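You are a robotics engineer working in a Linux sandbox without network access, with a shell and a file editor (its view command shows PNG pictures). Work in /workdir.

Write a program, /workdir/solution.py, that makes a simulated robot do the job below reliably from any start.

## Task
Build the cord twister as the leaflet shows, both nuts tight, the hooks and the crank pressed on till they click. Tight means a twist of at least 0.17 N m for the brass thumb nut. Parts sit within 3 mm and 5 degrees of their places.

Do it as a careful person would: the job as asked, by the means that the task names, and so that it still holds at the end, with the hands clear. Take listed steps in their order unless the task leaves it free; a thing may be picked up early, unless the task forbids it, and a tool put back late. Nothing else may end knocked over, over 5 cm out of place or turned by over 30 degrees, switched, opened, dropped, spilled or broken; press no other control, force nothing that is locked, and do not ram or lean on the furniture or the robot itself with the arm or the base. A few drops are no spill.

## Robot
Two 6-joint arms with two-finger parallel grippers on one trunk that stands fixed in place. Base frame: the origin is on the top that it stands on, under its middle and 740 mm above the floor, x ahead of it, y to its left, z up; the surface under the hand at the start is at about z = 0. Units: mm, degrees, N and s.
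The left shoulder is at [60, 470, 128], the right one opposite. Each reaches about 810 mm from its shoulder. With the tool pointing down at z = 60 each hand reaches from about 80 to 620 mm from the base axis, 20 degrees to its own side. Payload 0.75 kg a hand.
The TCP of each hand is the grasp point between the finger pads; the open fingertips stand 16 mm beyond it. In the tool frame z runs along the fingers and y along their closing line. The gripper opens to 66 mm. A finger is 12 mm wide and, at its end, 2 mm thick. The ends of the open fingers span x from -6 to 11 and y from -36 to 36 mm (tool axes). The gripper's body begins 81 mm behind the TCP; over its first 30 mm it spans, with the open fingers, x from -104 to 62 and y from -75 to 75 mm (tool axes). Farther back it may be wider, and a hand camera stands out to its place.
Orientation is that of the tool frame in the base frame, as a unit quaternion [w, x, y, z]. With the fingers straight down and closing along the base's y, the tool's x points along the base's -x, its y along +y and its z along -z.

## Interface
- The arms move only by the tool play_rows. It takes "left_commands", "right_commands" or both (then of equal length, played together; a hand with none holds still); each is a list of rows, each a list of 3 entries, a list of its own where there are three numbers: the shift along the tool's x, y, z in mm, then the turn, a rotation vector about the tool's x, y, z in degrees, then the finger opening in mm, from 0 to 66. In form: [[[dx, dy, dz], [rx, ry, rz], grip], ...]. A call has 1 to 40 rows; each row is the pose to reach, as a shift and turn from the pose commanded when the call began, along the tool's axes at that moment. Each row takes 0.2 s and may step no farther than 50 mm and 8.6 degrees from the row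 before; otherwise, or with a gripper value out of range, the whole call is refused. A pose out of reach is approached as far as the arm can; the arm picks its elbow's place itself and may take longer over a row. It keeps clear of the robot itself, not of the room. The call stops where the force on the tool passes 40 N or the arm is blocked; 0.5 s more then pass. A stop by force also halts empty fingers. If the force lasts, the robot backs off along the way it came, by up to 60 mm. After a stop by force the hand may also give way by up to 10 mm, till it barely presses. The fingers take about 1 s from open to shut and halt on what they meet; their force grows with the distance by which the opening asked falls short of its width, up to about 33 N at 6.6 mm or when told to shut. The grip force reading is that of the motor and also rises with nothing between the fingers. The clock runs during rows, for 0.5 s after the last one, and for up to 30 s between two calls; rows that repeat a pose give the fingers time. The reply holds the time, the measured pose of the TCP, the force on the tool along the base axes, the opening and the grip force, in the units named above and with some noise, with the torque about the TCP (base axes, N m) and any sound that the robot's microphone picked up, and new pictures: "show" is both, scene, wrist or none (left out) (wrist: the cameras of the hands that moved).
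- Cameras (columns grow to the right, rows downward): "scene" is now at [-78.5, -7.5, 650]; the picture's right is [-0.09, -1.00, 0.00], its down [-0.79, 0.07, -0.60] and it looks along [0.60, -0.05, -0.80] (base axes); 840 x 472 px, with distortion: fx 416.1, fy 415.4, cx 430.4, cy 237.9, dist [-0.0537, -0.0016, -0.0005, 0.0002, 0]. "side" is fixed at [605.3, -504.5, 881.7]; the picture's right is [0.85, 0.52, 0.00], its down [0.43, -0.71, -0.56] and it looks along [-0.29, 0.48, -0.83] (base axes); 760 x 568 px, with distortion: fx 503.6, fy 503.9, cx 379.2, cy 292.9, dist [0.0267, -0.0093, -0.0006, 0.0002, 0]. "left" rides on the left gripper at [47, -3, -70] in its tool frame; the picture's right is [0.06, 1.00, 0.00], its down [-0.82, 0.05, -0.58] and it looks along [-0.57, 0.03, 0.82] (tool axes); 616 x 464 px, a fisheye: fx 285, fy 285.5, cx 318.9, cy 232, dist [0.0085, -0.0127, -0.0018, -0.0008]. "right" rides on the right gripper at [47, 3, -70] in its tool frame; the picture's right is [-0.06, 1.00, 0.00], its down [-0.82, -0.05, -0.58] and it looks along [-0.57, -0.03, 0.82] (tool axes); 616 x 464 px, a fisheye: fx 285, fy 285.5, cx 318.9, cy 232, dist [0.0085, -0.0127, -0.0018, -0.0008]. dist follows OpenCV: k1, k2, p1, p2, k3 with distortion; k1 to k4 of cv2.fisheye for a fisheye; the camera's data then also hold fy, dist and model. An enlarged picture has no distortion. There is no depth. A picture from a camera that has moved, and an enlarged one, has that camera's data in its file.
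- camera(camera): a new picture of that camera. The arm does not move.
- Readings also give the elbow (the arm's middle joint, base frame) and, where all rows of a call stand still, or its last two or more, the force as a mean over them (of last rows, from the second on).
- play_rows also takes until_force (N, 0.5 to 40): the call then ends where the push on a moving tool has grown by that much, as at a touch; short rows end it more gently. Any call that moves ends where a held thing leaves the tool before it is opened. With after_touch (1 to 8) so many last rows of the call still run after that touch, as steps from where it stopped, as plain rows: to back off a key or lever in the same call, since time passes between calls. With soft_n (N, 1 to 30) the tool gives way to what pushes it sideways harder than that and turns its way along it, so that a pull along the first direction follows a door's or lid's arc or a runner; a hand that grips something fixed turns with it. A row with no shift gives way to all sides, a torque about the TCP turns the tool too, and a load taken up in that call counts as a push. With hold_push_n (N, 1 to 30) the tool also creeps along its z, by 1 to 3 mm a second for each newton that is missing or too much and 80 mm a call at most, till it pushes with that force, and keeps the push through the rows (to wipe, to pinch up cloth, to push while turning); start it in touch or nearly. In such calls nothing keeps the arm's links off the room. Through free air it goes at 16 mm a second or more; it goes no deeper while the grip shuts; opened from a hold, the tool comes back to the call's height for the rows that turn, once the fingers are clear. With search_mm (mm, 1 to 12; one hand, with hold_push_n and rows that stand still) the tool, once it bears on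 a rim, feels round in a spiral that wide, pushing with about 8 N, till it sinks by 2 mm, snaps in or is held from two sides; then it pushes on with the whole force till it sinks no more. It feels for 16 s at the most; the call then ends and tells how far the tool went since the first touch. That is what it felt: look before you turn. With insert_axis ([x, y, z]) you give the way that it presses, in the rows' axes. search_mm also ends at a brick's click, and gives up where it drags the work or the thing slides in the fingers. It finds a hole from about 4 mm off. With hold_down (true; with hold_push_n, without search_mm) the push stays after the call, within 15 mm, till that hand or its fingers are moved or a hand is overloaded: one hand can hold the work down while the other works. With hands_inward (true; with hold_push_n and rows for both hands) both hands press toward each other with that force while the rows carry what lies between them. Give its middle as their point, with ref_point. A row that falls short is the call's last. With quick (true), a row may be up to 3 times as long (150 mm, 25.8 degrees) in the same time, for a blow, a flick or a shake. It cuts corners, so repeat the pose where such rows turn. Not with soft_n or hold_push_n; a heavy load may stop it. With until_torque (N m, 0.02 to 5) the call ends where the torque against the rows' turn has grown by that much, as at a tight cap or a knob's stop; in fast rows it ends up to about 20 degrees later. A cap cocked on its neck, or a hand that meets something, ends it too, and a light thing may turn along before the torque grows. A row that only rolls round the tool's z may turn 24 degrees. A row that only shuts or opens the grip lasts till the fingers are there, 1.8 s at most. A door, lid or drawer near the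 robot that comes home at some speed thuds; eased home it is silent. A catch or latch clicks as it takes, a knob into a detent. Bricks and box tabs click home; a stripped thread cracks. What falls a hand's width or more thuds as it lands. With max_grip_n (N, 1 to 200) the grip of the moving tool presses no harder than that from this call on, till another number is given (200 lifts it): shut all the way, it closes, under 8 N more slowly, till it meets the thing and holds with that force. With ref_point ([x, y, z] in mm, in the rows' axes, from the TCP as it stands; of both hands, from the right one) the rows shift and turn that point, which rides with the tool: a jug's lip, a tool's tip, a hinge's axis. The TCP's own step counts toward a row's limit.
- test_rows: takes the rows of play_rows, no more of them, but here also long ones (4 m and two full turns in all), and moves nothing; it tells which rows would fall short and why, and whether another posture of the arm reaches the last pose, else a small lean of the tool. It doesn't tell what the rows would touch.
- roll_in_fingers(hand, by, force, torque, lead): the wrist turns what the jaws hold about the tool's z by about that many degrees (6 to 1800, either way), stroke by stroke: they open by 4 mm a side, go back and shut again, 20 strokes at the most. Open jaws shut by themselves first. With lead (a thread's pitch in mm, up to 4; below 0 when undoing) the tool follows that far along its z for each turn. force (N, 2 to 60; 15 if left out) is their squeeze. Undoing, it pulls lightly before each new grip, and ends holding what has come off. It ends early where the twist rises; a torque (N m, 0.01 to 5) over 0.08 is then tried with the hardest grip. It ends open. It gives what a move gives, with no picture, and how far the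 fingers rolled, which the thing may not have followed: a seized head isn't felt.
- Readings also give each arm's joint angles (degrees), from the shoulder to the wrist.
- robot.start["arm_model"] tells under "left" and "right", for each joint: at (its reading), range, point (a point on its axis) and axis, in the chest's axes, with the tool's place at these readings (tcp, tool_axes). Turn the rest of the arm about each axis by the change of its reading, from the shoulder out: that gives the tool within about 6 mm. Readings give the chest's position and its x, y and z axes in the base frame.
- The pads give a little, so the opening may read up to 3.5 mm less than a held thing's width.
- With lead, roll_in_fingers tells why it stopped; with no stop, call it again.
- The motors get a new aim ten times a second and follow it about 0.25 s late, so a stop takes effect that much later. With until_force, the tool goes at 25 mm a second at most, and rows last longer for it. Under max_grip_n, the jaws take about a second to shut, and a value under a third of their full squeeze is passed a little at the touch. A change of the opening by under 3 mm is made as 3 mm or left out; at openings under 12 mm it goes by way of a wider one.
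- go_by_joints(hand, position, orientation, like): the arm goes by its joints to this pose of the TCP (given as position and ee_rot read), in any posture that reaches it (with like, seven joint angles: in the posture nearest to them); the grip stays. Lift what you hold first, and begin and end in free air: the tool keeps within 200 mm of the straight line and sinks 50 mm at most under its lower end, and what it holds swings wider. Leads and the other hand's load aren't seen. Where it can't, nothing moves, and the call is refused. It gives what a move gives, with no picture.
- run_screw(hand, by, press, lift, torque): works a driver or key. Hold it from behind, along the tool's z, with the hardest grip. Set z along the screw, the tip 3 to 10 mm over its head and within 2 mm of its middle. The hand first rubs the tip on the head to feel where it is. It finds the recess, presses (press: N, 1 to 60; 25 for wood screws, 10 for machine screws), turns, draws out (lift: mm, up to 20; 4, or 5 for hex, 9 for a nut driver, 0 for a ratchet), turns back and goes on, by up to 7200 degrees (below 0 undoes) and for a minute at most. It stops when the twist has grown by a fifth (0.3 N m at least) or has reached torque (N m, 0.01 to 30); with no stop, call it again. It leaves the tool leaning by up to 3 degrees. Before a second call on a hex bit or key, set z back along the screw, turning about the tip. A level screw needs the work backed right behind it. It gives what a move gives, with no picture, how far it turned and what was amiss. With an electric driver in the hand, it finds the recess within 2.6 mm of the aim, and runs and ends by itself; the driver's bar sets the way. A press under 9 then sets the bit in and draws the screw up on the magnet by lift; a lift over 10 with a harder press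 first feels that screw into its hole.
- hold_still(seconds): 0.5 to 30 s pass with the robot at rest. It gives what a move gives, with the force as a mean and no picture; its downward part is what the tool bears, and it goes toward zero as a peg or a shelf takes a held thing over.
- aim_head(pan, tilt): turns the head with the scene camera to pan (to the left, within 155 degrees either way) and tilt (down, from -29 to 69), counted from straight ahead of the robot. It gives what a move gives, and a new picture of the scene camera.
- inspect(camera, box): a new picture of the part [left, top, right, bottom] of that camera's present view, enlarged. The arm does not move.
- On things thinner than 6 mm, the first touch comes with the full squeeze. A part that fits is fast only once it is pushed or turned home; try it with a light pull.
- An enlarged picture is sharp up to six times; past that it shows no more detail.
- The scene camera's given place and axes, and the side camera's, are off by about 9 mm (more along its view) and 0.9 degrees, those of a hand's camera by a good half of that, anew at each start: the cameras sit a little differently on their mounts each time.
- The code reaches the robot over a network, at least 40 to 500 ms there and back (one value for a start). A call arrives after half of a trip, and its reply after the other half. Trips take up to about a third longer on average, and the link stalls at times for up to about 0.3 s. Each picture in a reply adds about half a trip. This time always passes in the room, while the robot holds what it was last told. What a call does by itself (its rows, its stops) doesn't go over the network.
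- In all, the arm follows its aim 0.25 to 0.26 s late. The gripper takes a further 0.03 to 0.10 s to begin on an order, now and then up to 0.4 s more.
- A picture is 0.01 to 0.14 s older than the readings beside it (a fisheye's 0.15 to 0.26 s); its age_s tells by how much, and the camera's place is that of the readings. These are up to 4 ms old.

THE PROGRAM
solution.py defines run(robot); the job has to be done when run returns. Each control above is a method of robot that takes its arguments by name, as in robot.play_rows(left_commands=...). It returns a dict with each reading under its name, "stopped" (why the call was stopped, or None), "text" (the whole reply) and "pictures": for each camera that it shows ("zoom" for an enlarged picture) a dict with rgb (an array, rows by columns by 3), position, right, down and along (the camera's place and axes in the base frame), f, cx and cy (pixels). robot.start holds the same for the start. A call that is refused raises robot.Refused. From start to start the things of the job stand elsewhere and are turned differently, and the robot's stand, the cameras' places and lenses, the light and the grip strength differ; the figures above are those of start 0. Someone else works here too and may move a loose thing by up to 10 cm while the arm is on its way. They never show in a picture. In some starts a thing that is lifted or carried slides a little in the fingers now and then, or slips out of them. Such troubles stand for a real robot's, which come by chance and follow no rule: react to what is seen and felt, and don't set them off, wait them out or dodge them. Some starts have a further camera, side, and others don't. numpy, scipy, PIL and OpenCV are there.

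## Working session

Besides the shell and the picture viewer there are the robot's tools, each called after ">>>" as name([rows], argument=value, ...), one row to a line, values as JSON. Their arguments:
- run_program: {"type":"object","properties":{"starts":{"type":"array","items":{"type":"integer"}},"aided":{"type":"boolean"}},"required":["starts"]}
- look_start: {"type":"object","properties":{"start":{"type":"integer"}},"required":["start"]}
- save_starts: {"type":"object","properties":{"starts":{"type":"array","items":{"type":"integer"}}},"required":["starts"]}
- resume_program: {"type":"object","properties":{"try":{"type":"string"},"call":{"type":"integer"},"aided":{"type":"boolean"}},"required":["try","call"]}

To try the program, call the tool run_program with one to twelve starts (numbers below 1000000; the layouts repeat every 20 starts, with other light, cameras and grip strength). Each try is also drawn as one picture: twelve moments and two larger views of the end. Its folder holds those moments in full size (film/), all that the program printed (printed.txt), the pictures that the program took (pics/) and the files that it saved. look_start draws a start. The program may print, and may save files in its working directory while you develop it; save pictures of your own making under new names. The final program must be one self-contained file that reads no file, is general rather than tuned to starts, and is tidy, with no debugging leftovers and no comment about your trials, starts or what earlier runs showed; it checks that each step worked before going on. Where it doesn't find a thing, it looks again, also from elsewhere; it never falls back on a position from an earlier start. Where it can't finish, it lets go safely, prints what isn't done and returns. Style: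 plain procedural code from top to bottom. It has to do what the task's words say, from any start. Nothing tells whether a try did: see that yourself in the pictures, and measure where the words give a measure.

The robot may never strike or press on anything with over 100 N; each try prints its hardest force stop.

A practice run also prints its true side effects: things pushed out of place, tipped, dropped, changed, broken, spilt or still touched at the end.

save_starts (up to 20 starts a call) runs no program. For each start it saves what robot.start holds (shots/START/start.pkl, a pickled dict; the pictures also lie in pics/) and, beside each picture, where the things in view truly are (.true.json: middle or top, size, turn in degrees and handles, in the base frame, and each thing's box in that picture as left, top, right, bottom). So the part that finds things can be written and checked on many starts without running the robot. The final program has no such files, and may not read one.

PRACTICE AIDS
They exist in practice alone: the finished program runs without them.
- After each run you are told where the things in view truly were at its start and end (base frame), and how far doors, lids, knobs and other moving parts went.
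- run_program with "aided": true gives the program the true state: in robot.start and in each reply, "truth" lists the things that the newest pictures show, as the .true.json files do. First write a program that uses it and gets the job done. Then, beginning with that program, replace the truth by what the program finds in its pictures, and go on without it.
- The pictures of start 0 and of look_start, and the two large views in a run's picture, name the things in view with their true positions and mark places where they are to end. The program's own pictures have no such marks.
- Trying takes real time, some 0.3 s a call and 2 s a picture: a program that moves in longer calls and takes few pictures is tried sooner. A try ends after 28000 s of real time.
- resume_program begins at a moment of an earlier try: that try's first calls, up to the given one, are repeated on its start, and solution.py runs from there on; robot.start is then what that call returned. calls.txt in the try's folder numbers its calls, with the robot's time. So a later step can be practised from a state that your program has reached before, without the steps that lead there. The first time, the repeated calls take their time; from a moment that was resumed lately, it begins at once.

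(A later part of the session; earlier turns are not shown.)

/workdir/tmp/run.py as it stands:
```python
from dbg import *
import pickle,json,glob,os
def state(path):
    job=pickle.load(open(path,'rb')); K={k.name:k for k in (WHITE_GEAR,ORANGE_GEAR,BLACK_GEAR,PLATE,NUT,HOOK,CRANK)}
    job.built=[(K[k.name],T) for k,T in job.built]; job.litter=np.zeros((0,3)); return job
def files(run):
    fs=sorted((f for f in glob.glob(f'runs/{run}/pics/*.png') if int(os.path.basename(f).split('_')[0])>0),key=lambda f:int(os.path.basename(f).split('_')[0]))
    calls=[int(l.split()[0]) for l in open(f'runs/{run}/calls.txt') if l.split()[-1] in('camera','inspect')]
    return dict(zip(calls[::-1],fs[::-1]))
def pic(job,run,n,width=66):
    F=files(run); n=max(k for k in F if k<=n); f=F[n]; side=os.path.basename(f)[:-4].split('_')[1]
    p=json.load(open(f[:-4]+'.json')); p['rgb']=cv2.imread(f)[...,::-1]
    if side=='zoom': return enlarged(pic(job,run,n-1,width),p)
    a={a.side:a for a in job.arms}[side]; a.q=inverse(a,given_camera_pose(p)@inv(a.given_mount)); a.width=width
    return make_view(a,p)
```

>>> run_program(starts=[3001,3023,3045,3067,3089,3111,3133,3155,3177,3199])

```text
start 3001: the program ran to its end; ended at 2476 s after 1114 calls; force stops 0; side effects: none; picture: runs/047_start3001/film.png
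truly, at the start (base frame, mm): cord twister bed middle [376.0, 97.0, 26.0], turned -90.0 degrees; plain white gear middle [338.0, 393.0, 12.0], turned -58.0 degrees; plain white gear middle [413.0, 354.0, 12.0], turned -169.0 degrees; orange hook gear middle [476.0, 486.0, 23.0], turned 94.0 degrees; orange hook gear middle [412.0, 473.0, 23.0], turned 140.0 degrees; orange hook gear middle [345.0, 474.0, 23.0], turned 41.0 degrees; large black gear middle [303.0, 313.0, 23.0], turned 165.0 degrees; cover plate middle [365.0, -285.0, 17.0], turned 0.0 degrees; brass thumb nut middle [377.0, -207.0, 13.0], turned -23.0 degrees; brass thumb nut middle [331.0, -128.0, 13.0], turned -99.0 degrees; red hook middle [432.0, -89.0, 8.0], turned -51.0 degrees; red hook middle [371.0, -141.0, 14.0], turned 88.0 degrees; red hook middle [366.0, -83.0, 8.0], turned 92.0 degrees; black crank middle [287.0, -85.0, 11.0], turned -29.0 degrees; parts board middle [365.0, -215.0, 10.0], turned -90.0 degrees; parts board middle [365.0, 375.0, 7.0], turned -90.0 degrees
truly, at the end (base frame, mm): cord twister bed middle [371.0, 96.0, 26.0], turned -91.0 degrees; plain white gear middle [372.0, 141.0, 24.0], turned -76.0 degrees; plain white gear middle [371.0, 80.0, 24.0], turned -166.0 degrees; orange hook gear middle [371.0, 110.0, 35.0], turned 29.0 degrees; orange hook gear middle [346.0, 156.0, 35.0], turned 89.0 degrees; orange hook gear middle [398.0, 156.0, 35.0], turned 61.0 degrees; large black gear middle [370.0, 42.0, 35.0], turned 148.0 degrees; cover plate middle [372.0, 93.0, 34.0], turned -91.0 degrees; brass thumb nut middle [373.0, 202.0, 44.0], turned -16.0 degrees; brass thumb nut middle [369.0, -18.0, 44.0], turned -145.0 degrees; red hook middle [346.0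, 156.0, 60.0], turned 128.0 degrees; red hook middle [398.0, 156.0, 60.0], turned 99.0 degrees; red hook middle [371.0, 110.0, 60.0], turned 146.0 degrees; black crank middle [360.0, 52.0, 60.0], turned 134.0 degrees; parts board middle [365.0, 375.0, 7.0], turned -90.0 degrees; yellow t-shirt middle [362.0, 691.0, 32.0], its own corners (two of the hem, then the upper outer ends) [[441.0, 695.0, 1.0], [369.0, 687.0, 1.0], [313.0, 789.0, 1.0], [417.0, 614.0, 1.0]], the middle of its top edge [278.0, 714.0, 5.0], 20% lying open
The cord twister is built.

start 3023: the program ran to its end; ended at 1929 s after 997 calls; force stops 0; side effects: none; picture: runs/047_start3023/film.png
truly, at the start (base frame, mm): cord twister bed middle [280.0, 11.0, 26.0], turned -30.0 degrees; plain white gear middle [470.0, 403.0, 6.0], turned -123.0 degrees; plain white gear middle [427.0, 244.0, 12.0], turned -164.0 degrees; orange hook gear middle [347.0, 274.0, 23.0], turned 45.0 degrees; orange hook gear middle [378.0, 178.0, 23.0], turned -148.0 degrees; orange hook gear middle [256.0, 212.0, 23.0], turned -139.0 degrees; large black gear middle [371.0, 367.0, 23.0], turned 70.0 degrees; cover plate middle [315.0, -385.0, 17.0], turned 0.0 degrees; brass thumb nut middle [369.0, -187.0, 10.0], turned -7.0 degrees; brass thumb nut middle [303.0, -284.0, 13.0], turned 130.0 degrees; red hook middle [413.0, -294.0, 14.0], turned -26.0 degrees; red hook middle [271.0, -206.0, 14.0], turned -157.0 degrees; red hook middle [432.0, -203.0, 14.0], turned 105.0 degrees; black crank middle [107.0, -190.0, 8.0], turned -90.0 degrees; leaflet middle [578.0, -55.0, 133.0], turned -89.0 degrees; parts board middle [316.0, 267.0, 7.0], turned -90.0 degrees
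truly, at the end (base frame, mm): cord twister bed middle [279.0, 13.0, 26.0], turned -33.0 degrees; plain white gear middle [293.0, 4.0, 24.0], turned 166.0 degrees; plain white gear middle [242.0, 38.0, 24.0], turned 164.0 degrees; orange hook gear middle [215.0, 24.0, 35.0], turned -93.0 degrees; orange hook gear middle [244.0, 68.0, 35.0], turned 177.0 degrees; orange hook gear middle [267.0, 21.0, 35.0], turned -129.0 degrees; large black gear middle [325.0, -17.0, 35.0], turned 26.0 degrees; cover plate middle [284.0, 10.0, 34.0], turned -33.0 degrees; brass thumb nut middle [191.0, 71.0, 44.0], turned -32.0 degrees; brass thumb nut middle [375.0, -50.0, 44.0], turned 79.0 degrees; red hook middle [244.0, 68.0, 60.0], turned 51.0 degrees; red hook middle [267.0, 21.0, 60.0], turned -109.0 degrees; red hook middle [215.0, 24.0, 60.0], turned 123.0 degrees; black crank middle [317.0, -29.0, 60.0], turned -123.0 degrees; yellow t-shirt middle [312.0, 591.0, 32.0], its own corners (two of the hem, then the upper outer ends) [[391.0, 595.0, 1.0], [319.0, 587.0, 1.0], [263.0, 689.0, 1.0], [367.0, 514.0, 1.0]], the middle of its top edge [228.0, 614.0, 5.0], 20% lying open; parts board middle [315.0, -315.0, 10.0], turned -90.0 degrees
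The cord twister is built.

start 3045: the program ran to its end; ended at 1981 s after 1032 calls; force stops 0; side effects: none; picture: runs/047_start3045/film.png
truly, at the start (base frame, mm): cord twister bed middle [328.0, -32.0, 26.0], turned 42.0 degrees; plain white gear middle [428.0, 287.0, 12.0], turned -32.0 degrees; plain white gear middle [354.0, 148.0, 10.0], turned -59.0 degrees; orange hook gear middle [468.0, 405.0, 21.0], turned -124.0 degrees; orange hook gear middle [420.0, 192.0, 23.0], turned 116.0 degrees; orange hook gear middle [311.0, 272.0, 23.0], turned -89.0 degrees; large black gear middle [380.0, 387.0, 23.0], turned -75.0 degrees; cover plate middle [344.0, -400.0, 17.0], turned -5.0 degrees; brass thumb nut middle [518.0, -311.0, 7.0], turned -156.0 degrees; brass thumb nut middle [342.0, -291.0, 13.0], turned 170.0 degrees; red hook middle [386.0, -301.0, 14.0], turned 114.0 degrees; red hook middle [310.0, -218.0, 14.0], turned 6.0 degrees; red hook middle [435.0, -317.0, 14.0], turned 101.0 degrees; black crank middle [242.0, -305.0, 14.0], turned -4.0 degrees; parts board middle [350.0, -330.0, 10.0], turned -95.0 degrees; parts board middle [365.0, 275.0, 7.0], turned -90.0 degrees
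truly, at the end (base frame, mm): cord twister bed middle [327.0, -33.0, 26.0], turned 44.0 degrees; plain white gear middle [295.0, -65.0, 24.0], turned -120.0 degrees; plain white gear middle [338.0, -22.0, 24.0], turned -60.0 degrees; orange hook gear middle [302.0, -94.0, 35.0], turned 75.0 degrees; orange hook gear middle [266.0, -56.0, 35.0], turned 131.0 degrees; orange hook gear middle [317.0, -43.0, 35.0], turned -166.0 degrees; large black gear middle [366.0, 4.0, 35.0], turned -116.0 degrees; cover plate middle [330.0, -32.0, 34.0], turned 44.0 degrees; brass thumb nut middle [409.0, 46.0, 44.0], turned 159.0 degrees; brass thumb nut middle [251.0, -107.0, 44.0], turned 123.0 degrees; red hook middle [302.0, -94.0, 60.0], turned -131.0 degrees; red hook middle [317.0, -43.0, 60.0], turned 22.0 degrees; red hook middle [266.0, -56.0, 60.0], turned 32.0 degrees; black crank middle [359.0, -8.0, 60.0], turned -121.0 degrees; yellow t-shirt middle [362.0, 591.0, 32.0], its own corners (two of the hem, then the upper outer ends) [[441.0, 595.0, 1.0], [369.0, 587.0, 1.0], [313.0, 689.0, 1.0], [417.0, 514.0, 1.0]], the middle of its top edge [278.0, 614.0, 5.0], 20% lying open; parts board middle [359.0, -330.0, 10.0], turned -95.0 degrees
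The cord twister is built.

start 3067: the program ran to its end; ended at 1890 s after 1011 calls; force stops 0; side effects: none; picture: runs/047_start3067/film.png
truly, at the start (base frame, mm): cord twister bed middle [290.0, -37.0, 26.0], turned -18.0 degrees; plain white gear middle [400.0, 275.0, 12.0], turned -90.0 degrees; plain white gear middle [265.0, 149.0, 10.0], turned -110.0 degrees; orange hook gear middle [250.0, 386.0, 23.0], turned 153.0 degrees; orange hook gear middle [438.0, 412.0, 20.0], turned 22.0 degrees; orange hook gear middle [257.0, 255.0, 23.0], turned 55.0 degrees; large black gear middle [365.0, 151.0, 22.0], turned -21.0 degrees; cover plate middle [315.0, -385.0, 17.0], turned 0.0 degrees; brass thumb nut middle [410.0, -213.0, 13.0], turned 114.0 degrees; brass thumb nut middle [273.0, -200.0, 13.0], turned -45.0 degrees; red hook middle [339.0, -298.0, 14.0], turned 143.0 degrees; red hook middle [251.0, -248.0, 14.0], turned -172.0 degrees; red hook middle [353.0, -220.0, 14.0], turned 134.0 degrees; black crank middle [214.0, -309.0, 14.0], turned -112.0 degrees; parts board middle [315.0, 275.0, 7.0], turned -90.0 degrees; leaflet middle [575.0, -39.0, 133.0], turned -91.0 degrees
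truly, at the end (base frame, mm): cord twister bed middle [288.0, -41.0, 26.0], turned -18.0 degrees; plain white gear middle [245.0, -27.0, 24.0], turned -61.0 degrees; plain white gear middle [303.0, -46.0, 24.0], turned -93.0 degrees; orange hook gear middle [239.0, 3.0, 35.0], turned 102.0 degrees; orange hook gear middle [223.0, -48.0, 35.0], turned -17.0 degrees; orange hook gear middle [274.0, -37.0, 35.0], turned 72.0 degrees; large black gear middle [339.0, -57.0, 35.0], turned 5.0 degrees; cover plate middle [293.0, -42.0, 34.0], turned -18.0 degrees; brass thumb nut middle [187.0, -9.0, 44.0], turned 154.0 degrees; brass thumb nut middle [397.0, -76.0, 44.0], turned -39.0 degrees; red hook middle [239.0, 3.0, 60.0], turned -144.0 degrees; red hook middle [223.0, -48.0, 60.0], turned -135.0 degrees; red hook middle [274.0, -37.0, 60.0], turned -146.0 degrees; black crank middle [328.0, -66.0, 60.0], turned -143.0 degrees; yellow t-shirt middle [312.0, 591.0, 32.0], its own corners (two of the hem, then the upper outer ends) [[391.0, 595.0, 1.0], [319.0, 587.0, 1.0], [262.0, 689.0, 1.0], [367.0, 514.0, 1.0]], the middle of its top edge [228.0, 614.0, 5.0], 20% lying open; parts board middle [318.0, -310.0, 10.0], turned -89.0 degrees
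The cord twister is built.

start 3089: the program ran to its end; ended at 1996 s after 1062 calls; force stops 0; side effects: none; picture: runs/047_start3089/film.png
truly, at the start (base frame, mm): cord twister bed middle [258.0, -30.0, 26.0], turned 30.0 degrees; plain white gear middle [251.0, 286.0, 12.0], turned 5.0 degrees; plain white gear middle [331.0, 189.0, 12.0], turned 39.0 degrees; orange hook gear middle [258.0, 218.0, 23.0], turned 86.0 degrees; orange hook gear middle [346.0, 273.0, 23.0], turned -164.0 degrees; orange hook gear middle [421.0, 252.0, 23.0], turned 98.0 degrees; large black gear middle [277.0, 355.0, 23.0], turned 23.0 degrees; cover plate middle [315.0, -385.0, 17.0], turned 0.0 degrees; brass thumb nut middle [436.0, -295.0, 13.0], turned -63.0 degrees; brass thumb nut middle [391.0, -277.0, 13.0], turned 30.0 degrees; red hook middle [276.0, -226.0, 14.0], turned -19.0 degrees; red hook middle [268.0, -450.0, 8.0], turned -87.0 degrees; red hook middle [365.0, -180.0, 8.0], turned 171.0 degrees; black crank middle [40.0, -223.0, 8.0], turned -100.0 degrees; parts board middle [315.0, -315.0, 10.0], turned -90.0 degrees; parts board middle [307.0, 271.0, 7.0], turned -95.0 degrees
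truly, at the end (base frame, mm): cord twister bed middle [256.0, -28.0, 26.0], turned 32.0 degrees; plain white gear middle [218.0, -52.0, 24.0], turned -11.0 degrees; plain white gear middle [270.0, -20.0, 24.0], turned 17.0 degrees; orange hook gear middle [244.0, -36.0, 35.0], turned 4.0 degrees; orange hook gear middle [219.0, -82.0, 35.0], turned 152.0 degrees; orange hook gear middle [191.0, -37.0, 35.0], turned 122.0 degrees; large black gear middle [302.0, 0.0, 35.0], turned -9.0 degrees; cover plate middle [260.0, -25.0, 34.0], turned 32.0 degrees; brass thumb nut middle [353.0, 32.0, 44.0], turned 34.0 degrees; brass thumb nut middle [166.0, -84.0, 44.0], turned 28.0 degrees; red hook middle [219.0, -82.0, 60.0], turned 11.0 degrees; red hook middle [244.0, -36.0, 60.0], turned -106.0 degrees; red hook middle [191.0, -37.0, 60.0], turned -105.0 degrees; black crank middle [298.0, -13.0, 60.0], turned -106.0 degrees; yellow t-shirt middle [312.0, 591.0, 32.0], its own corners (two of the hem, then the upper outer ends) [[391.0, 595.0, 1.0], [319.0, 587.0, 1.0], [262.0, 689.0, 1.0], [367.0, 514.0, 1.0]], the middle of its top edge [228.0, 614.0, 5.0], 20% lying open; parts board middle [315.0, -318.0, 10.0], turned -89.0 degrees
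The cord twister is built.

start 3111: the program ran to its end; ended at 2289 s after 1135 calls; force stops 0; side effects: none; picture: runs/047_start3111/film.png
truly, at the start (base frame, mm): cord twister bed middle [319.0, 57.0, 26.0], turned 174.0 degrees; plain white gear middle [387.0, 244.0, 10.0], turned 52.0 degrees; plain white gear middle [325.0, 243.0, 10.0], turned -3.0 degrees; orange hook gear middle [342.0, 431.0, 23.0], turned -138.0 degrees; orange hook gear middle [305.0, 339.0, 23.0], turned -36.0 degrees; orange hook gear middle [444.0, 332.0, 23.0], turned 91.0 degrees; large black gear middle [480.0, 511.0, 21.0], turned 178.0 degrees; cover plate middle [365.0, -285.0, 17.0], turned 0.0 degrees; brass thumb nut middle [393.0, -98.0, 13.0], turned 14.0 degrees; brass thumb nut middle [356.0, -207.0, 13.0], turned 59.0 degrees; red hook middle [354.0, -166.0, 14.0], turned -125.0 degrees; red hook middle [344.0, -85.0, 8.0], turned -28.0 degrees; red hook middle [339.0, -133.0, 14.0], turned -56.0 degrees; black crank middle [199.0, -139.0, 8.0], turned 10.0 degrees; parts board middle [365.0, 375.0, 7.0], turned -90.0 degrees; parts board middle [365.0, -215.0, 10.0], turned -90.0 degrees
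truly, at the end (base frame, mm): cord twister bed middle [318.0, 62.0, 26.0], turned 175.0 degrees; plain white gear middle [302.0, 63.0, 24.0], turned 101.0 degrees; plain white gear middle [363.0, 58.0, 24.0], turned -80.0 degrees; orange hook gear middle [381.0, 83.0, 35.0], turned 146.0 degrees; orange hook gear middle [333.0, 61.0, 35.0], turned -36.0 degrees; orange hook gear middle [376.0, 31.0, 35.0], turned -5.0 degrees; large black gear middle [265.0, 66.0, 35.0], turned 32.0 degrees; cover plate middle [315.0, 63.0, 34.0], turned 175.0 degrees; brass thumb nut middle [205.0, 71.0, 44.0], turned 45.0 degrees; brass thumb nut middle [424.0, 53.0, 44.0], turned 15.0 degrees; red hook middle [381.0, 83.0, 60.0], turned -33.0 degrees; red hook middle [333.0, 61.0, 60.0], turned 118.0 degrees; red hook middle [376.0, 31.0, 60.0], turned -178.0 degrees; black crank middle [257.0, 54.0, 60.0], turned -125.0 degrees; parts board middle [365.0, 375.0, 7.0], turned -90.0 degrees; yellow t-shirt middle [362.0, 691.0, 32.0], its own corners (two of the hem, then the upper outer ends) [[441.0, 695.0, 1.0], [369.0, 687.0, 1.0], [313.0, 789.0, 1.0], [417.0, 614.0, 1.0]], the middle of its top edge [278.0, 714.0, 5.0], 20% lying open
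The cord twister is built.

start 3133: the program ran to its end; ended at 2142 s after 1028 calls; force stops 1, the hardest at 40 N; side effects: none; picture: runs/047_start3133/film.png
truly, at the start (base frame, mm): cord twister bed middle [319.0, 39.0, 26.0], turned 76.0 degrees; plain white gear middle [438.0, 268.0, 12.0], turned -19.0 degrees; plain white gear middle [304.0, 230.0, 12.0], turned -66.0 degrees; orange hook gear middle [389.0, 362.0, 23.0], turned -13.0 degrees; orange hook gear middle [436.0, 433.0, 23.0], turned -134.0 degrees; orange hook gear middle [371.0, 458.0, 20.0], turned 170.0 degrees; large black gear middle [330.0, 391.0, 23.0], turned -94.0 degrees; cover plate middle [346.0, -348.0, 17.0], turned -3.0 degrees; brass thumb nut middle [478.0, -235.0, 13.0], turned 179.0 degrees; brass thumb nut middle [359.0, -235.0, 13.0], turned 99.0 degrees; red hook middle [403.0, -255.0, 14.0], turned 52.0 degrees; red hook middle [367.0, -190.0, 14.0], turned -131.0 degrees; red hook middle [453.0, -295.0, 14.0], turned -90.0 degrees; black crank middle [215.0, -242.0, 16.0], turned 30.0 degrees; parts board middle [365.0, 325.0, 7.0], turned -90.0 degrees; parts board middle [350.0, -278.0, 10.0], turned -93.0 degrees
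truly, at the end (base frame, mm): cord twister bed middle [315.0, 39.0, 26.0], turned 76.0 degrees; plain white gear middle [319.0, 54.0, 24.0], turned 91.0 degrees; plain white gear middle [304.0, -4.0, 24.0], turned -27.0 degrees; orange hook gear middle [312.0, 25.0, 35.0], turned -74.0 degrees; orange hook gear middle [326.0, -26.0, 35.0], turned -167.0 degrees; orange hook gear middle [275.0, -13.0, 35.0], turned 133.0 degrees; large black gear middle [328.0, 91.0, 35.0], turned -125.0 degrees; cover plate middle [317.0, 44.0, 34.0], turned 76.0 degrees; brass thumb nut middle [343.0, 150.0, 44.0], turned 110.0 degrees; brass thumb nut middle [289.0, -64.0, 44.0], turned 59.0 degrees; red hook middle [326.0, -26.0, 60.0], turned -56.0 degrees; red hook middle [312.0, 25.0, 60.0], turned 44.0 degrees; red hook middle [275.0, -13.0, 60.0], turned -112.0 degrees; black crank middle [325.0, 105.0, 60.0], turned 105.0 degrees; parts board middle [365.0, 325.0, 7.0], turned -90.0 degrees; parts board middle [350.0, -278.0, 10.0], turned -93.0 degrees
The cord twister is built.

start 3155: the program ran to its end; ended at 1925 s after 994 calls; force stops 0; side effects: none; picture: runs/047_start3155/film.png
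truly, at the start (base frame, mm): cord twister bed middle [348.0, 8.0, 26.0], turned 154.0 degrees; plain white gear middle [454.0, 266.0, 12.0], turned -107.0 degrees; plain white gear middle [343.0, 198.0, 12.0], turned 95.0 degrees; orange hook gear middle [456.0, 449.0, 21.0], turned 171.0 degrees; orange hook gear middle [426.0, 185.0, 21.0], turned 84.0 degrees; orange hook gear middle [428.0, 364.0, 23.0], turned -70.0 degrees; large black gear middle [332.0, 411.0, 23.0], turned 67.0 degrees; cover plate middle [322.0, -341.0, 17.0], turned -13.0 degrees; brass thumb nut middle [518.0, -286.0, 7.0], turned -140.0 degrees; brass thumb nut middle [318.0, -217.0, 13.0], turned -93.0 degrees; red hook middle [323.0, -260.0, 14.0], turned 82.0 degrees; red hook middle [318.0, -144.0, 8.0], turned -21.0 degrees; red hook middle [395.0, -174.0, 14.0], turned 44.0 degrees; black crank middle [262.0, -219.0, 14.0], turned 110.0 degrees; leaflet middle [620.0, 29.0, 133.0], turned -91.0 degrees; parts board middle [338.0, -273.0, 10.0], turned -103.0 degrees
truly, at the end (base frame, mm): cord twister bed middle [347.0, 6.0, 26.0], turned 152.0 degrees; plain white gear middle [387.0, -16.0, 24.0], turned -166.0 degrees; plain white gear middle [333.0, 13.0, 24.0], turned 17.0 degrees; orange hook gear middle [360.0, -1.0, 35.0], turned 33.0 degrees; orange hook gear middle [412.0, 1.0, 35.0], turned -172.0 degrees; orange hook gear middle [388.0, -46.0, 35.0], turned -117.0 degrees; large black gear middle [299.0, 31.0, 35.0], turned 10.0 degrees; cover plate middle [343.0, 9.0, 34.0], turned 152.0 degrees; brass thumb nut middle [440.0, -44.0, 44.0], turned -23.0 degrees; brass thumb nut middle [246.0, 59.0, 44.0], turned -111.0 degrees; red hook middle [387.0,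 -46.0, 60.0], turned -153.0 degrees; red hook middle [360.0, -1.0, 60.0], turned 89.0 degrees; red hook middle [412.0, 1.0, 60.0], turned 79.0 degrees; black crank middle [289.0, 41.0, 60.0], turned 137.0 degrees; parts board middle [355.0, 313.0, 7.0], turned -88.0 degrees; parts board middle [337.0, -274.0, 10.0], turned -103.0 degrees
The cord twister is built.

start 3177: the program ran to its end; ended at 2106 s after 1090 calls; force stops 0; side effects: none; picture: runs/047_start3177/film.png
truly, at the start (base frame, mm): cord twister bed middle [278.0, -39.0, 26.0], turned 17.0 degrees; plain white gear middle [414.0, 146.0, 10.0], turned -156.0 degrees; plain white gear middle [310.0, 147.0, 10.0], turned 5.0 degrees; orange hook gear middle [349.0, 330.0, 23.0], turned 132.0 degrees; orange hook gear middle [400.0, 200.0, 23.0], turned -90.0 degrees; orange hook gear middle [267.0, 297.0, 23.0], turned 11.0 degrees; large black gear middle [277.0, 389.0, 23.0], turned 52.0 degrees; cover plate middle [312.0, -422.0, 17.0], turned -2.0 degrees; brass thumb nut middle [299.0, -310.0, 13.0], turned -83.0 degrees; brass thumb nut middle [378.0, -316.0, 13.0], turned -91.0 degrees; red hook middle [461.0, -276.0, 11.0], turned -125.0 degrees; red hook middle [261.0, -342.0, 14.0], turned -9.0 degrees; red hook middle [299.0, -353.0, 14.0], turned -114.0 degrees; black crank middle [159.0, -289.0, 13.0], turned 43.0 degrees; parts board middle [315.0, 275.0, 7.0], turned -90.0 degrees; leaflet middle [570.0, -20.0, 133.0], turned -90.0 degrees
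truly, at the end (base frame, mm): cord twister bed middle [277.0, -47.0, 26.0], turned 15.0 degrees; plain white gear middle [292.0, -43.0, 24.0], turned -30.0 degrees; plain white gear middle [234.0, -58.0, 24.0], turned -91.0 degrees; orange hook gear middle [226.0, -87.0, 35.0], turned 76.0 degrees; orange hook gear middle [213.0, -36.0, 35.0], turned -105.0 degrees; orange hook gear middle [264.0, -50.0, 35.0], turned 45.0 degrees; large black gear middle [330.0, -33.0, 35.0], turned 15.0 degrees; cover plate middle [282.0, -44.0, 34.0], turned 15.0 degrees; brass thumb nut middle [388.0, -18.0, 44.0], turned -128.0 degrees; brass thumb nut middle [175.0, -73.0, 44.0], turned -111.0 degrees; red hook middle [264.0, -50.0, 60.0], turned -101.0 degrees; red hook middle [213.0, -36.0, 60.0], turned -132.0 degrees; red hook middle [226.0, -87.0, 60.0], turned 75.0 degrees; black crank middle [330.0, -47.0, 60.0], turned -89.0 degrees; yellow t-shirt middle [312.0, 591.0, 32.0], its own corners (two of the hem, then the upper outer ends) [[391.0, 595.0, 1.0], [319.0, 587.0, 1.0], [262.0, 689.0, 1.0], [367.0, 514.0, 1.0]], the middle of its top edge [228.0, 614.0, 5.0], 20% lying open; parts board middle [313.0, -352.0, 10.0], turned -92.0 degrees
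The cord twister is built.

start 3199: the program ran to its end; ended at 1371 s after 659 calls; force stops 0; side effects: none; picture: runs/047_start3199/film.png
truly, at the start (base frame, mm): cord twister bed middle [317.0, 0.0, 26.0], turned 165.0 degrees; plain white gear middle [300.0, 405.0, 12.0], turned -58.0 degrees; plain white gear middle [317.0, 296.0, 12.0], turned 130.0 degrees; orange hook gear middle [467.0, 458.0, 23.0], turned -143.0 degrees; orange hook gear middle [471.0, 332.0, 23.0], turned -141.0 degrees; orange hook gear middle [381.0, 210.0, 20.0], turned -67.0 degrees; large black gear middle [377.0, 459.0, 23.0], turned 170.0 degrees; cover plate middle [367.0, -341.0, 17.0], turned 1.0 degrees; brass thumb nut middle [429.0, -133.0, 7.0], turned -36.0 degrees; brass thumb nut middle [515.0, -247.0, 9.0], turned 77.0 degrees; red hook middle [355.0, -262.0, 14.0], turned -62.0 degrees; red hook middle [476.0, -96.0, 8.0], turned 85.0 degrees; red hook middle [365.0, -139.0, 10.0], turned 177.0 degrees; black crank middle [260.0, -216.0, 14.0], turned 29.0 degrees; parts board middle [366.0, -271.0, 10.0], turned -89.0 degrees; leaflet middle [631.0, 70.0, 133.0], turned -89.0 degrees
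truly, at the end (base frame, mm): cord twister bed middle [315.0, -4.0, 26.0], turned 162.0 degrees; plain white gear middle [300.0, 1.0, 24.0], turned -92.0 degrees; plain white gear middle [358.0, -18.0, 24.0], turned 88.0 degrees; orange hook gear middle [381.0, 3.0, 35.0], turned 102.0 degrees; orange hook gear middle [329.0, -8.0, 35.0], turned -20.0 degrees; orange hook gear middle [365.0, -47.0, 35.0], turned -18.0 degrees; large black gear middle [264.0, 12.0, 35.0], turned 102.0 degrees; cover plate middle [313.0, -2.0, 34.0], turned 163.0 degrees; brass thumb nut middle [319.0, -39.0, 23.0], turned -164.0 degrees; brass thumb nut middle [416.0, -36.0, 44.0], turned 35.0 degrees; red hook middle [353.0, -262.0, 14.0], turned -62.0 degrees; red hook middle [476.0, -96.0, 8.0], turned 85.0 degrees; red hook middle [363.0, -138.0, 9.0], turned 173.0 degrees; black crank middle [257.0, -216.0, 14.0], turned 29.0 degrees; parts board middle [360.0, 346.0, 7.0], turned -93.0 degrees; yellow t-shirt middle [362.0, 641.0, 32.0], its own corners (two of the hem, then the upper outer ends) [[441.0, 646.0, 1.0], [369.0, 637.0, 1.0], [312.0, 739.0, 1.0], [417.0, 564.0, 1.0]], the middle of its top edge [278.0, 664.0, 5.0], 20% lying open
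Not done: thumb nut, hook, hook, hook, crank
```

```bash
cd /workdir && ls && ls runs/047_start3199 && cat runs/047_start3199/printed.txt && tail -n 80 runs/047_start3199/calls.txt | cut -c1-200 && cmp solution.py final_046.py && echo same
```

```text
__pycache__
build.sh
dbg.py
dev
dev0.py
ev.sh
final_039.py
final_046.py
full.sh
kin.py
lib.py
mont.py
pics
plot.py
py
runs
seg.sh
shots
solution.py
src
src_032
src_034
src_035
src_036
src_038
src_044
src_045
src_046
start0
tmp
tr.sh
vis0.py
calls.txt
film
film.png
pics
printed.txt
solution.py
Not done: thumb nut, hook, hook, hook, crank
580 1127.2 s play_rows
581 1128.3 s hold_still
582 1128.4 s camera
583 1131.2 s play_rows
584 1132.3 s hold_still
585 1132.3 s camera
586 1132.5 s inspect
587 1143.4 s play_rows
588 1147.2 s play_rows
589 1148.3 s hold_still
590 1148.4 s camera
591 1148.5 s inspect
592 1153.7 s play_rows
593 1156.3 s play_rows
594 1158.9 s play_rows
595 1161.5 s play_rows
596 1163.5 s play_rows
597 1164.5 s play_rows
598 1165.3 s play_rows
599 1166.5 s play_rows
600 1168.1 s play_rows
601 1171.7 s play_rows
602 1173.5 s play_rows
603 1175.2 s play_rows
604 1179.9 s play_rows
605 1181.9 s play_rows
606 1184.3 s play_rows
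607 1186.3 s play_rows
608 1187.4 s hold_still
609 1187.5 s camera
610 1191.3 s play_rows
611 1192.4 s hold_still
612 1192.4 s camera
613 1192.6 s inspect
614 1225.2 s play_rows
615 1226.3 s hold_still
616 1226.4 s camera
617 1226.6 s inspect
618 1234.9 s play_rows
619 1236.9 s play_rows
620 1241.3 s play_rows
621 1242.4 s hold_still
622 1242.5 s camera
623 1253.4 s play_rows
624 1256.0 s play_rows
625 1257.1 s hold_still
626 1257.2 s camera
627 1268.2 s play_rows
628 1270.8 s play_rows
629 1274.0 s play_rows
630 1277.2 s play_rows
631 1278.3 s hold_still
632 1278.4 s camera
633 1278.5 s inspect
634 1284.3 s play_rows
635 1286.9 s play_rows
636 1289.1 s play_rows
637 1290.8 s play_rows
638 1291.8 s play_rows
639 1295.2 s play_rows
640 1297.8 s play_rows
641 1300.0 s play_rows
642 1301.1 s hold_still
643 1301.2 s camera
644 1304.6 s play_rows
645 1305.6 s hold_still
646 1305.7 s camera
647 1305.9 s inspect
648 1337.1 s play_rows
649 1338.2 s hold_still
650 1338.3 s camera
651 1338.4 s inspect
652 1347.7 s play_rows
653 1348.8 s hold_still
654 1348.8 s camera
655 1359.1 s play_rows
656 1361.7 s play_rows
657 1362.8 s hold_still
658 1362.9 s camera
659 1371.4 s play_rows
same
```

```bash
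cd /workdir && cat tmp/seq.py && cat src/70_build.py && cat src/90_main.py
```

```text
from run import *
import sys
run_=sys.argv[1]; t0,t1=float(sys.argv[2]),float(sys.argv[3])
T={int(l.split()[0]):float(l.split()[1]) for l in open(f'runs/{run_}/calls.txt')}
F=files(run_); ims=[]
for n in sorted(F):
    if t0<=T[n]<=t1 and ('zoom' not in F[n] or len(sys.argv)>4):
        p=json.load(open(F[n][:-4]+'.json')); print(n,T[n],os.path.basename(F[n]),p['position'],p['along'])
        im=cv2.imread(F[n]); im=cv2.resize(im,(int(290*im.shape[1]/im.shape[0]),290),interpolation=cv2.INTER_AREA)
        c=np.zeros((290,385,3),np.uint8); w=min(385,im.shape[1]); c[:,:w]=im[:,:w]
        cv2.putText(c,f'{n} {T[n]:.0f}s',(5,20),0,0.6,(0,0,255),2); ims.append(c)
while len(ims)%5: ims.append(ims[0]*0)
cv2.imwrite('tmp/m.png',np.vstack([np.hstack(ims[k:k+5]) for k in range(0,len(ims),5)]))


# ---------------------------------------------------------------- building

def seats_for(kind, pin):
    """The poses that a part may take on its pin, in the bed's frame; a gear's teeth fall between its neighbours'."""
    if kind.seat == WASHER_TOP:
        turns = np.arange(0, 360, kind.period) + (15 if kind is WHITE_GEAR else 0)
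    else:
        turns = [0] if kind is PLATE else range(0, 360, 15)
    return [flat_pose(*pin, kind.seat, turn) for turn in turns]


def bring(job, kind, pin, hint):
    """Get a part onto its pin, whatever happens to it on the way. Gives its pose there, or None."""
    seats, arm = seats_for(kind, pin), job.arms[kind.seat > WASHER_TOP]
    T, tried = None, []
    for _ in range(10):
        if T is None:
            T = find(job, kind, arm, hint)
        if T is None or on_pin(job, kind, T, pin):
            return T
        targets = [job.bed @ seat for seat in seats]
        plan = plan_way(job, kind, T, targets, tried)
        if not np.isfinite(plan.cost):
            return None
        arm, hint = plan.arm, T[:3, 3]
        tried.append(plan.grasp)
        if not pick(job, arm, plan.kind, T, plan.grasp):
            T = None
            continue
        if plan.targets is not targets:
            lay_down(job, arm, plan.targets)
        elif not put_on(job, arm, seats) and holding(arm):
            lay_down(job, arm, [T])
        T, placed = carried(arm), holding(arm)
        hint = T[:3, 3]
        let_go(arm)
        T = recheck(job, arm, kind, T) if placed else None


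def install(job, kind, pin):
    """One part, from finding it to its last turn or click. From now on the hands travel above its top."""
    job.top, hint = max([job.top] + [kind.seat + column[3] for column in kind.columns]), None
    for _ in range(3):
        for arm in job.arms:
            arm.clicked = False
        T = bring(job, kind, pin, hint)
        if T is None:
            return False
        hint = T[:3, 3]
        if tighten(job, T, pin) if kind is NUT else kind.seat != CLICKED or press_home(job, kind, T, pin):
            turn = heading((inv(job.bed) @ T)[:, 0]) if kind is CRANK else 0
            job.built.append((kind, flat_pose(*pin, PLATE_TOP if kind is NUT else kind.seat, turn)))
            return True
    return False


LEAFLET = [(kind, pin) for kind, pins in ((WHITE_GEAR, WHITE_PINS), (ORANGE_GEAR, HOOK_PINS), (BLACK_GEAR, [CRANK_PIN]),
                                          (PLATE, [(0, 0)]), (NUT, POSTS), (HOOK, HOOK_PINS), (CRANK, [CRANK_PIN]))
           for pin in pins]


def withdraw(job):
    """Put down whatever is still held and draw both hands back from the work."""
    for arm in job.arms:
        if holding(arm):
            lay_down(job, arm)
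        if arm.opening < 10:
            let_go(arm)
    for arm in job.arms:
        park(job, arm)


def run(robot):
    job = SimpleNamespace(arms=[make_arm(robot, side) for side in ("left", "right")], sightings=[], beds=[], bed=None,
                          built=[], top=STUD_TOP, depth=470.0, litter=np.zeros((0, 3)), taken=np.zeros((0, 3)))
    try:
        if calibrate(job):
            for kind, pin in LEAFLET:
                if not install(job, kind, pin):
                    break
        else:
            print("The cord twister's bed was not found.")
    except robot.Refused as refusal:
        print("The robot refused a call:", refusal)
    withdraw(job)
    undone = [kind.name for kind, _ in LEAFLET[len(job.built):]]
    print("Not done: " + ", ".join(undone) if undone else "The cord twister is built.")
```

```bash
cd /workdir && ./py tmp/seq.py 047_start3199 1120 1372 zoom
```

```text
578 1121.7 636_right.png [391.2, -65.9, 189.4] [0.4127, 0.4669, -0.782]
579 1121.8 637_zoom.png [391.2, -65.9, 189.4] [0.4127, 0.4669, -0.782]
582 1128.4 640_right.png [271.5, -296.9, 337.0] [0.5527, -0.014, -0.8333]
585 1132.3 643_right.png [394.4, -163.6, 161.4] [0.4871, 0.4054, -0.7735]
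586 1132.5 644_zoom.png [394.4, -163.6, 161.4] [0.4871, 0.4054, -0.7735]
590 1148.4 648_right.png [430.0, -178.3, 125.8] [0.014, 0.5904, -0.807]
591 1148.5 649_zoom.png [430.0, -178.3, 125.8] [0.014, 0.5904, -0.807]
609 1187.5 668_left.png [179.0, 19.5, 338.3] [0.5742, 0.0654, -0.8162]
612 1192.4 671_left.png [298.5, 11.5, 155.0] [0.3794, -0.6419, -0.6662]
613 1192.6 672_zoom.png [298.5, 11.5, 155.0] [0.3794, -0.6419, -0.6662]
616 1226.4 675_left.png [308.5, -6.0, 172.8] [0.3248, -0.5303, -0.7831]
617 1226.6 676_zoom.png [308.5, -6.0, 172.8] [0.3248, -0.5303, -0.7831]
622 1242.5 682_right.png [221.6, -188.1, 325.6] [0.5439, -0.0364, -0.8383]
626 1257.2 686_left.png [223.7, 199.0, 327.4] [0.5626, 0.0565, -0.8248]
632 1278.4 692_right.png [314.1, -127.3, 83.9] [0.0897, 0.9849, -0.148]
633 1278.5 693_zoom.png [314.1, -127.3, 83.9] [0.0897, 0.9849, -0.148]
643 1301.2 704_right.png [264.4, -39.6, 341.1] [0.5575, -0.0349, -0.8294]
646 1305.7 707_right.png [301.0, -73.4, 156.1] [0.3524, 0.5141, -0.782]
647 1305.9 708_zoom.png [301.0, -73.4, 156.1] [0.3524, 0.5141, -0.782]
650 1338.3 711_right.png [299.2, -75.2, 158.7] [0.3446, 0.505, -0.7913]
651 1338.4 712_zoom.png [299.2, -75.2, 158.7] [0.3446, 0.505, -0.7913]
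654 1348.8 715_right.png [218.8, -184.5, 327.5] [0.5554, -0.0305, -0.831]
658 1362.9 719_left.png [225.5, 198.1, 328.0] [0.5612, 0.0531, -0.826]
```

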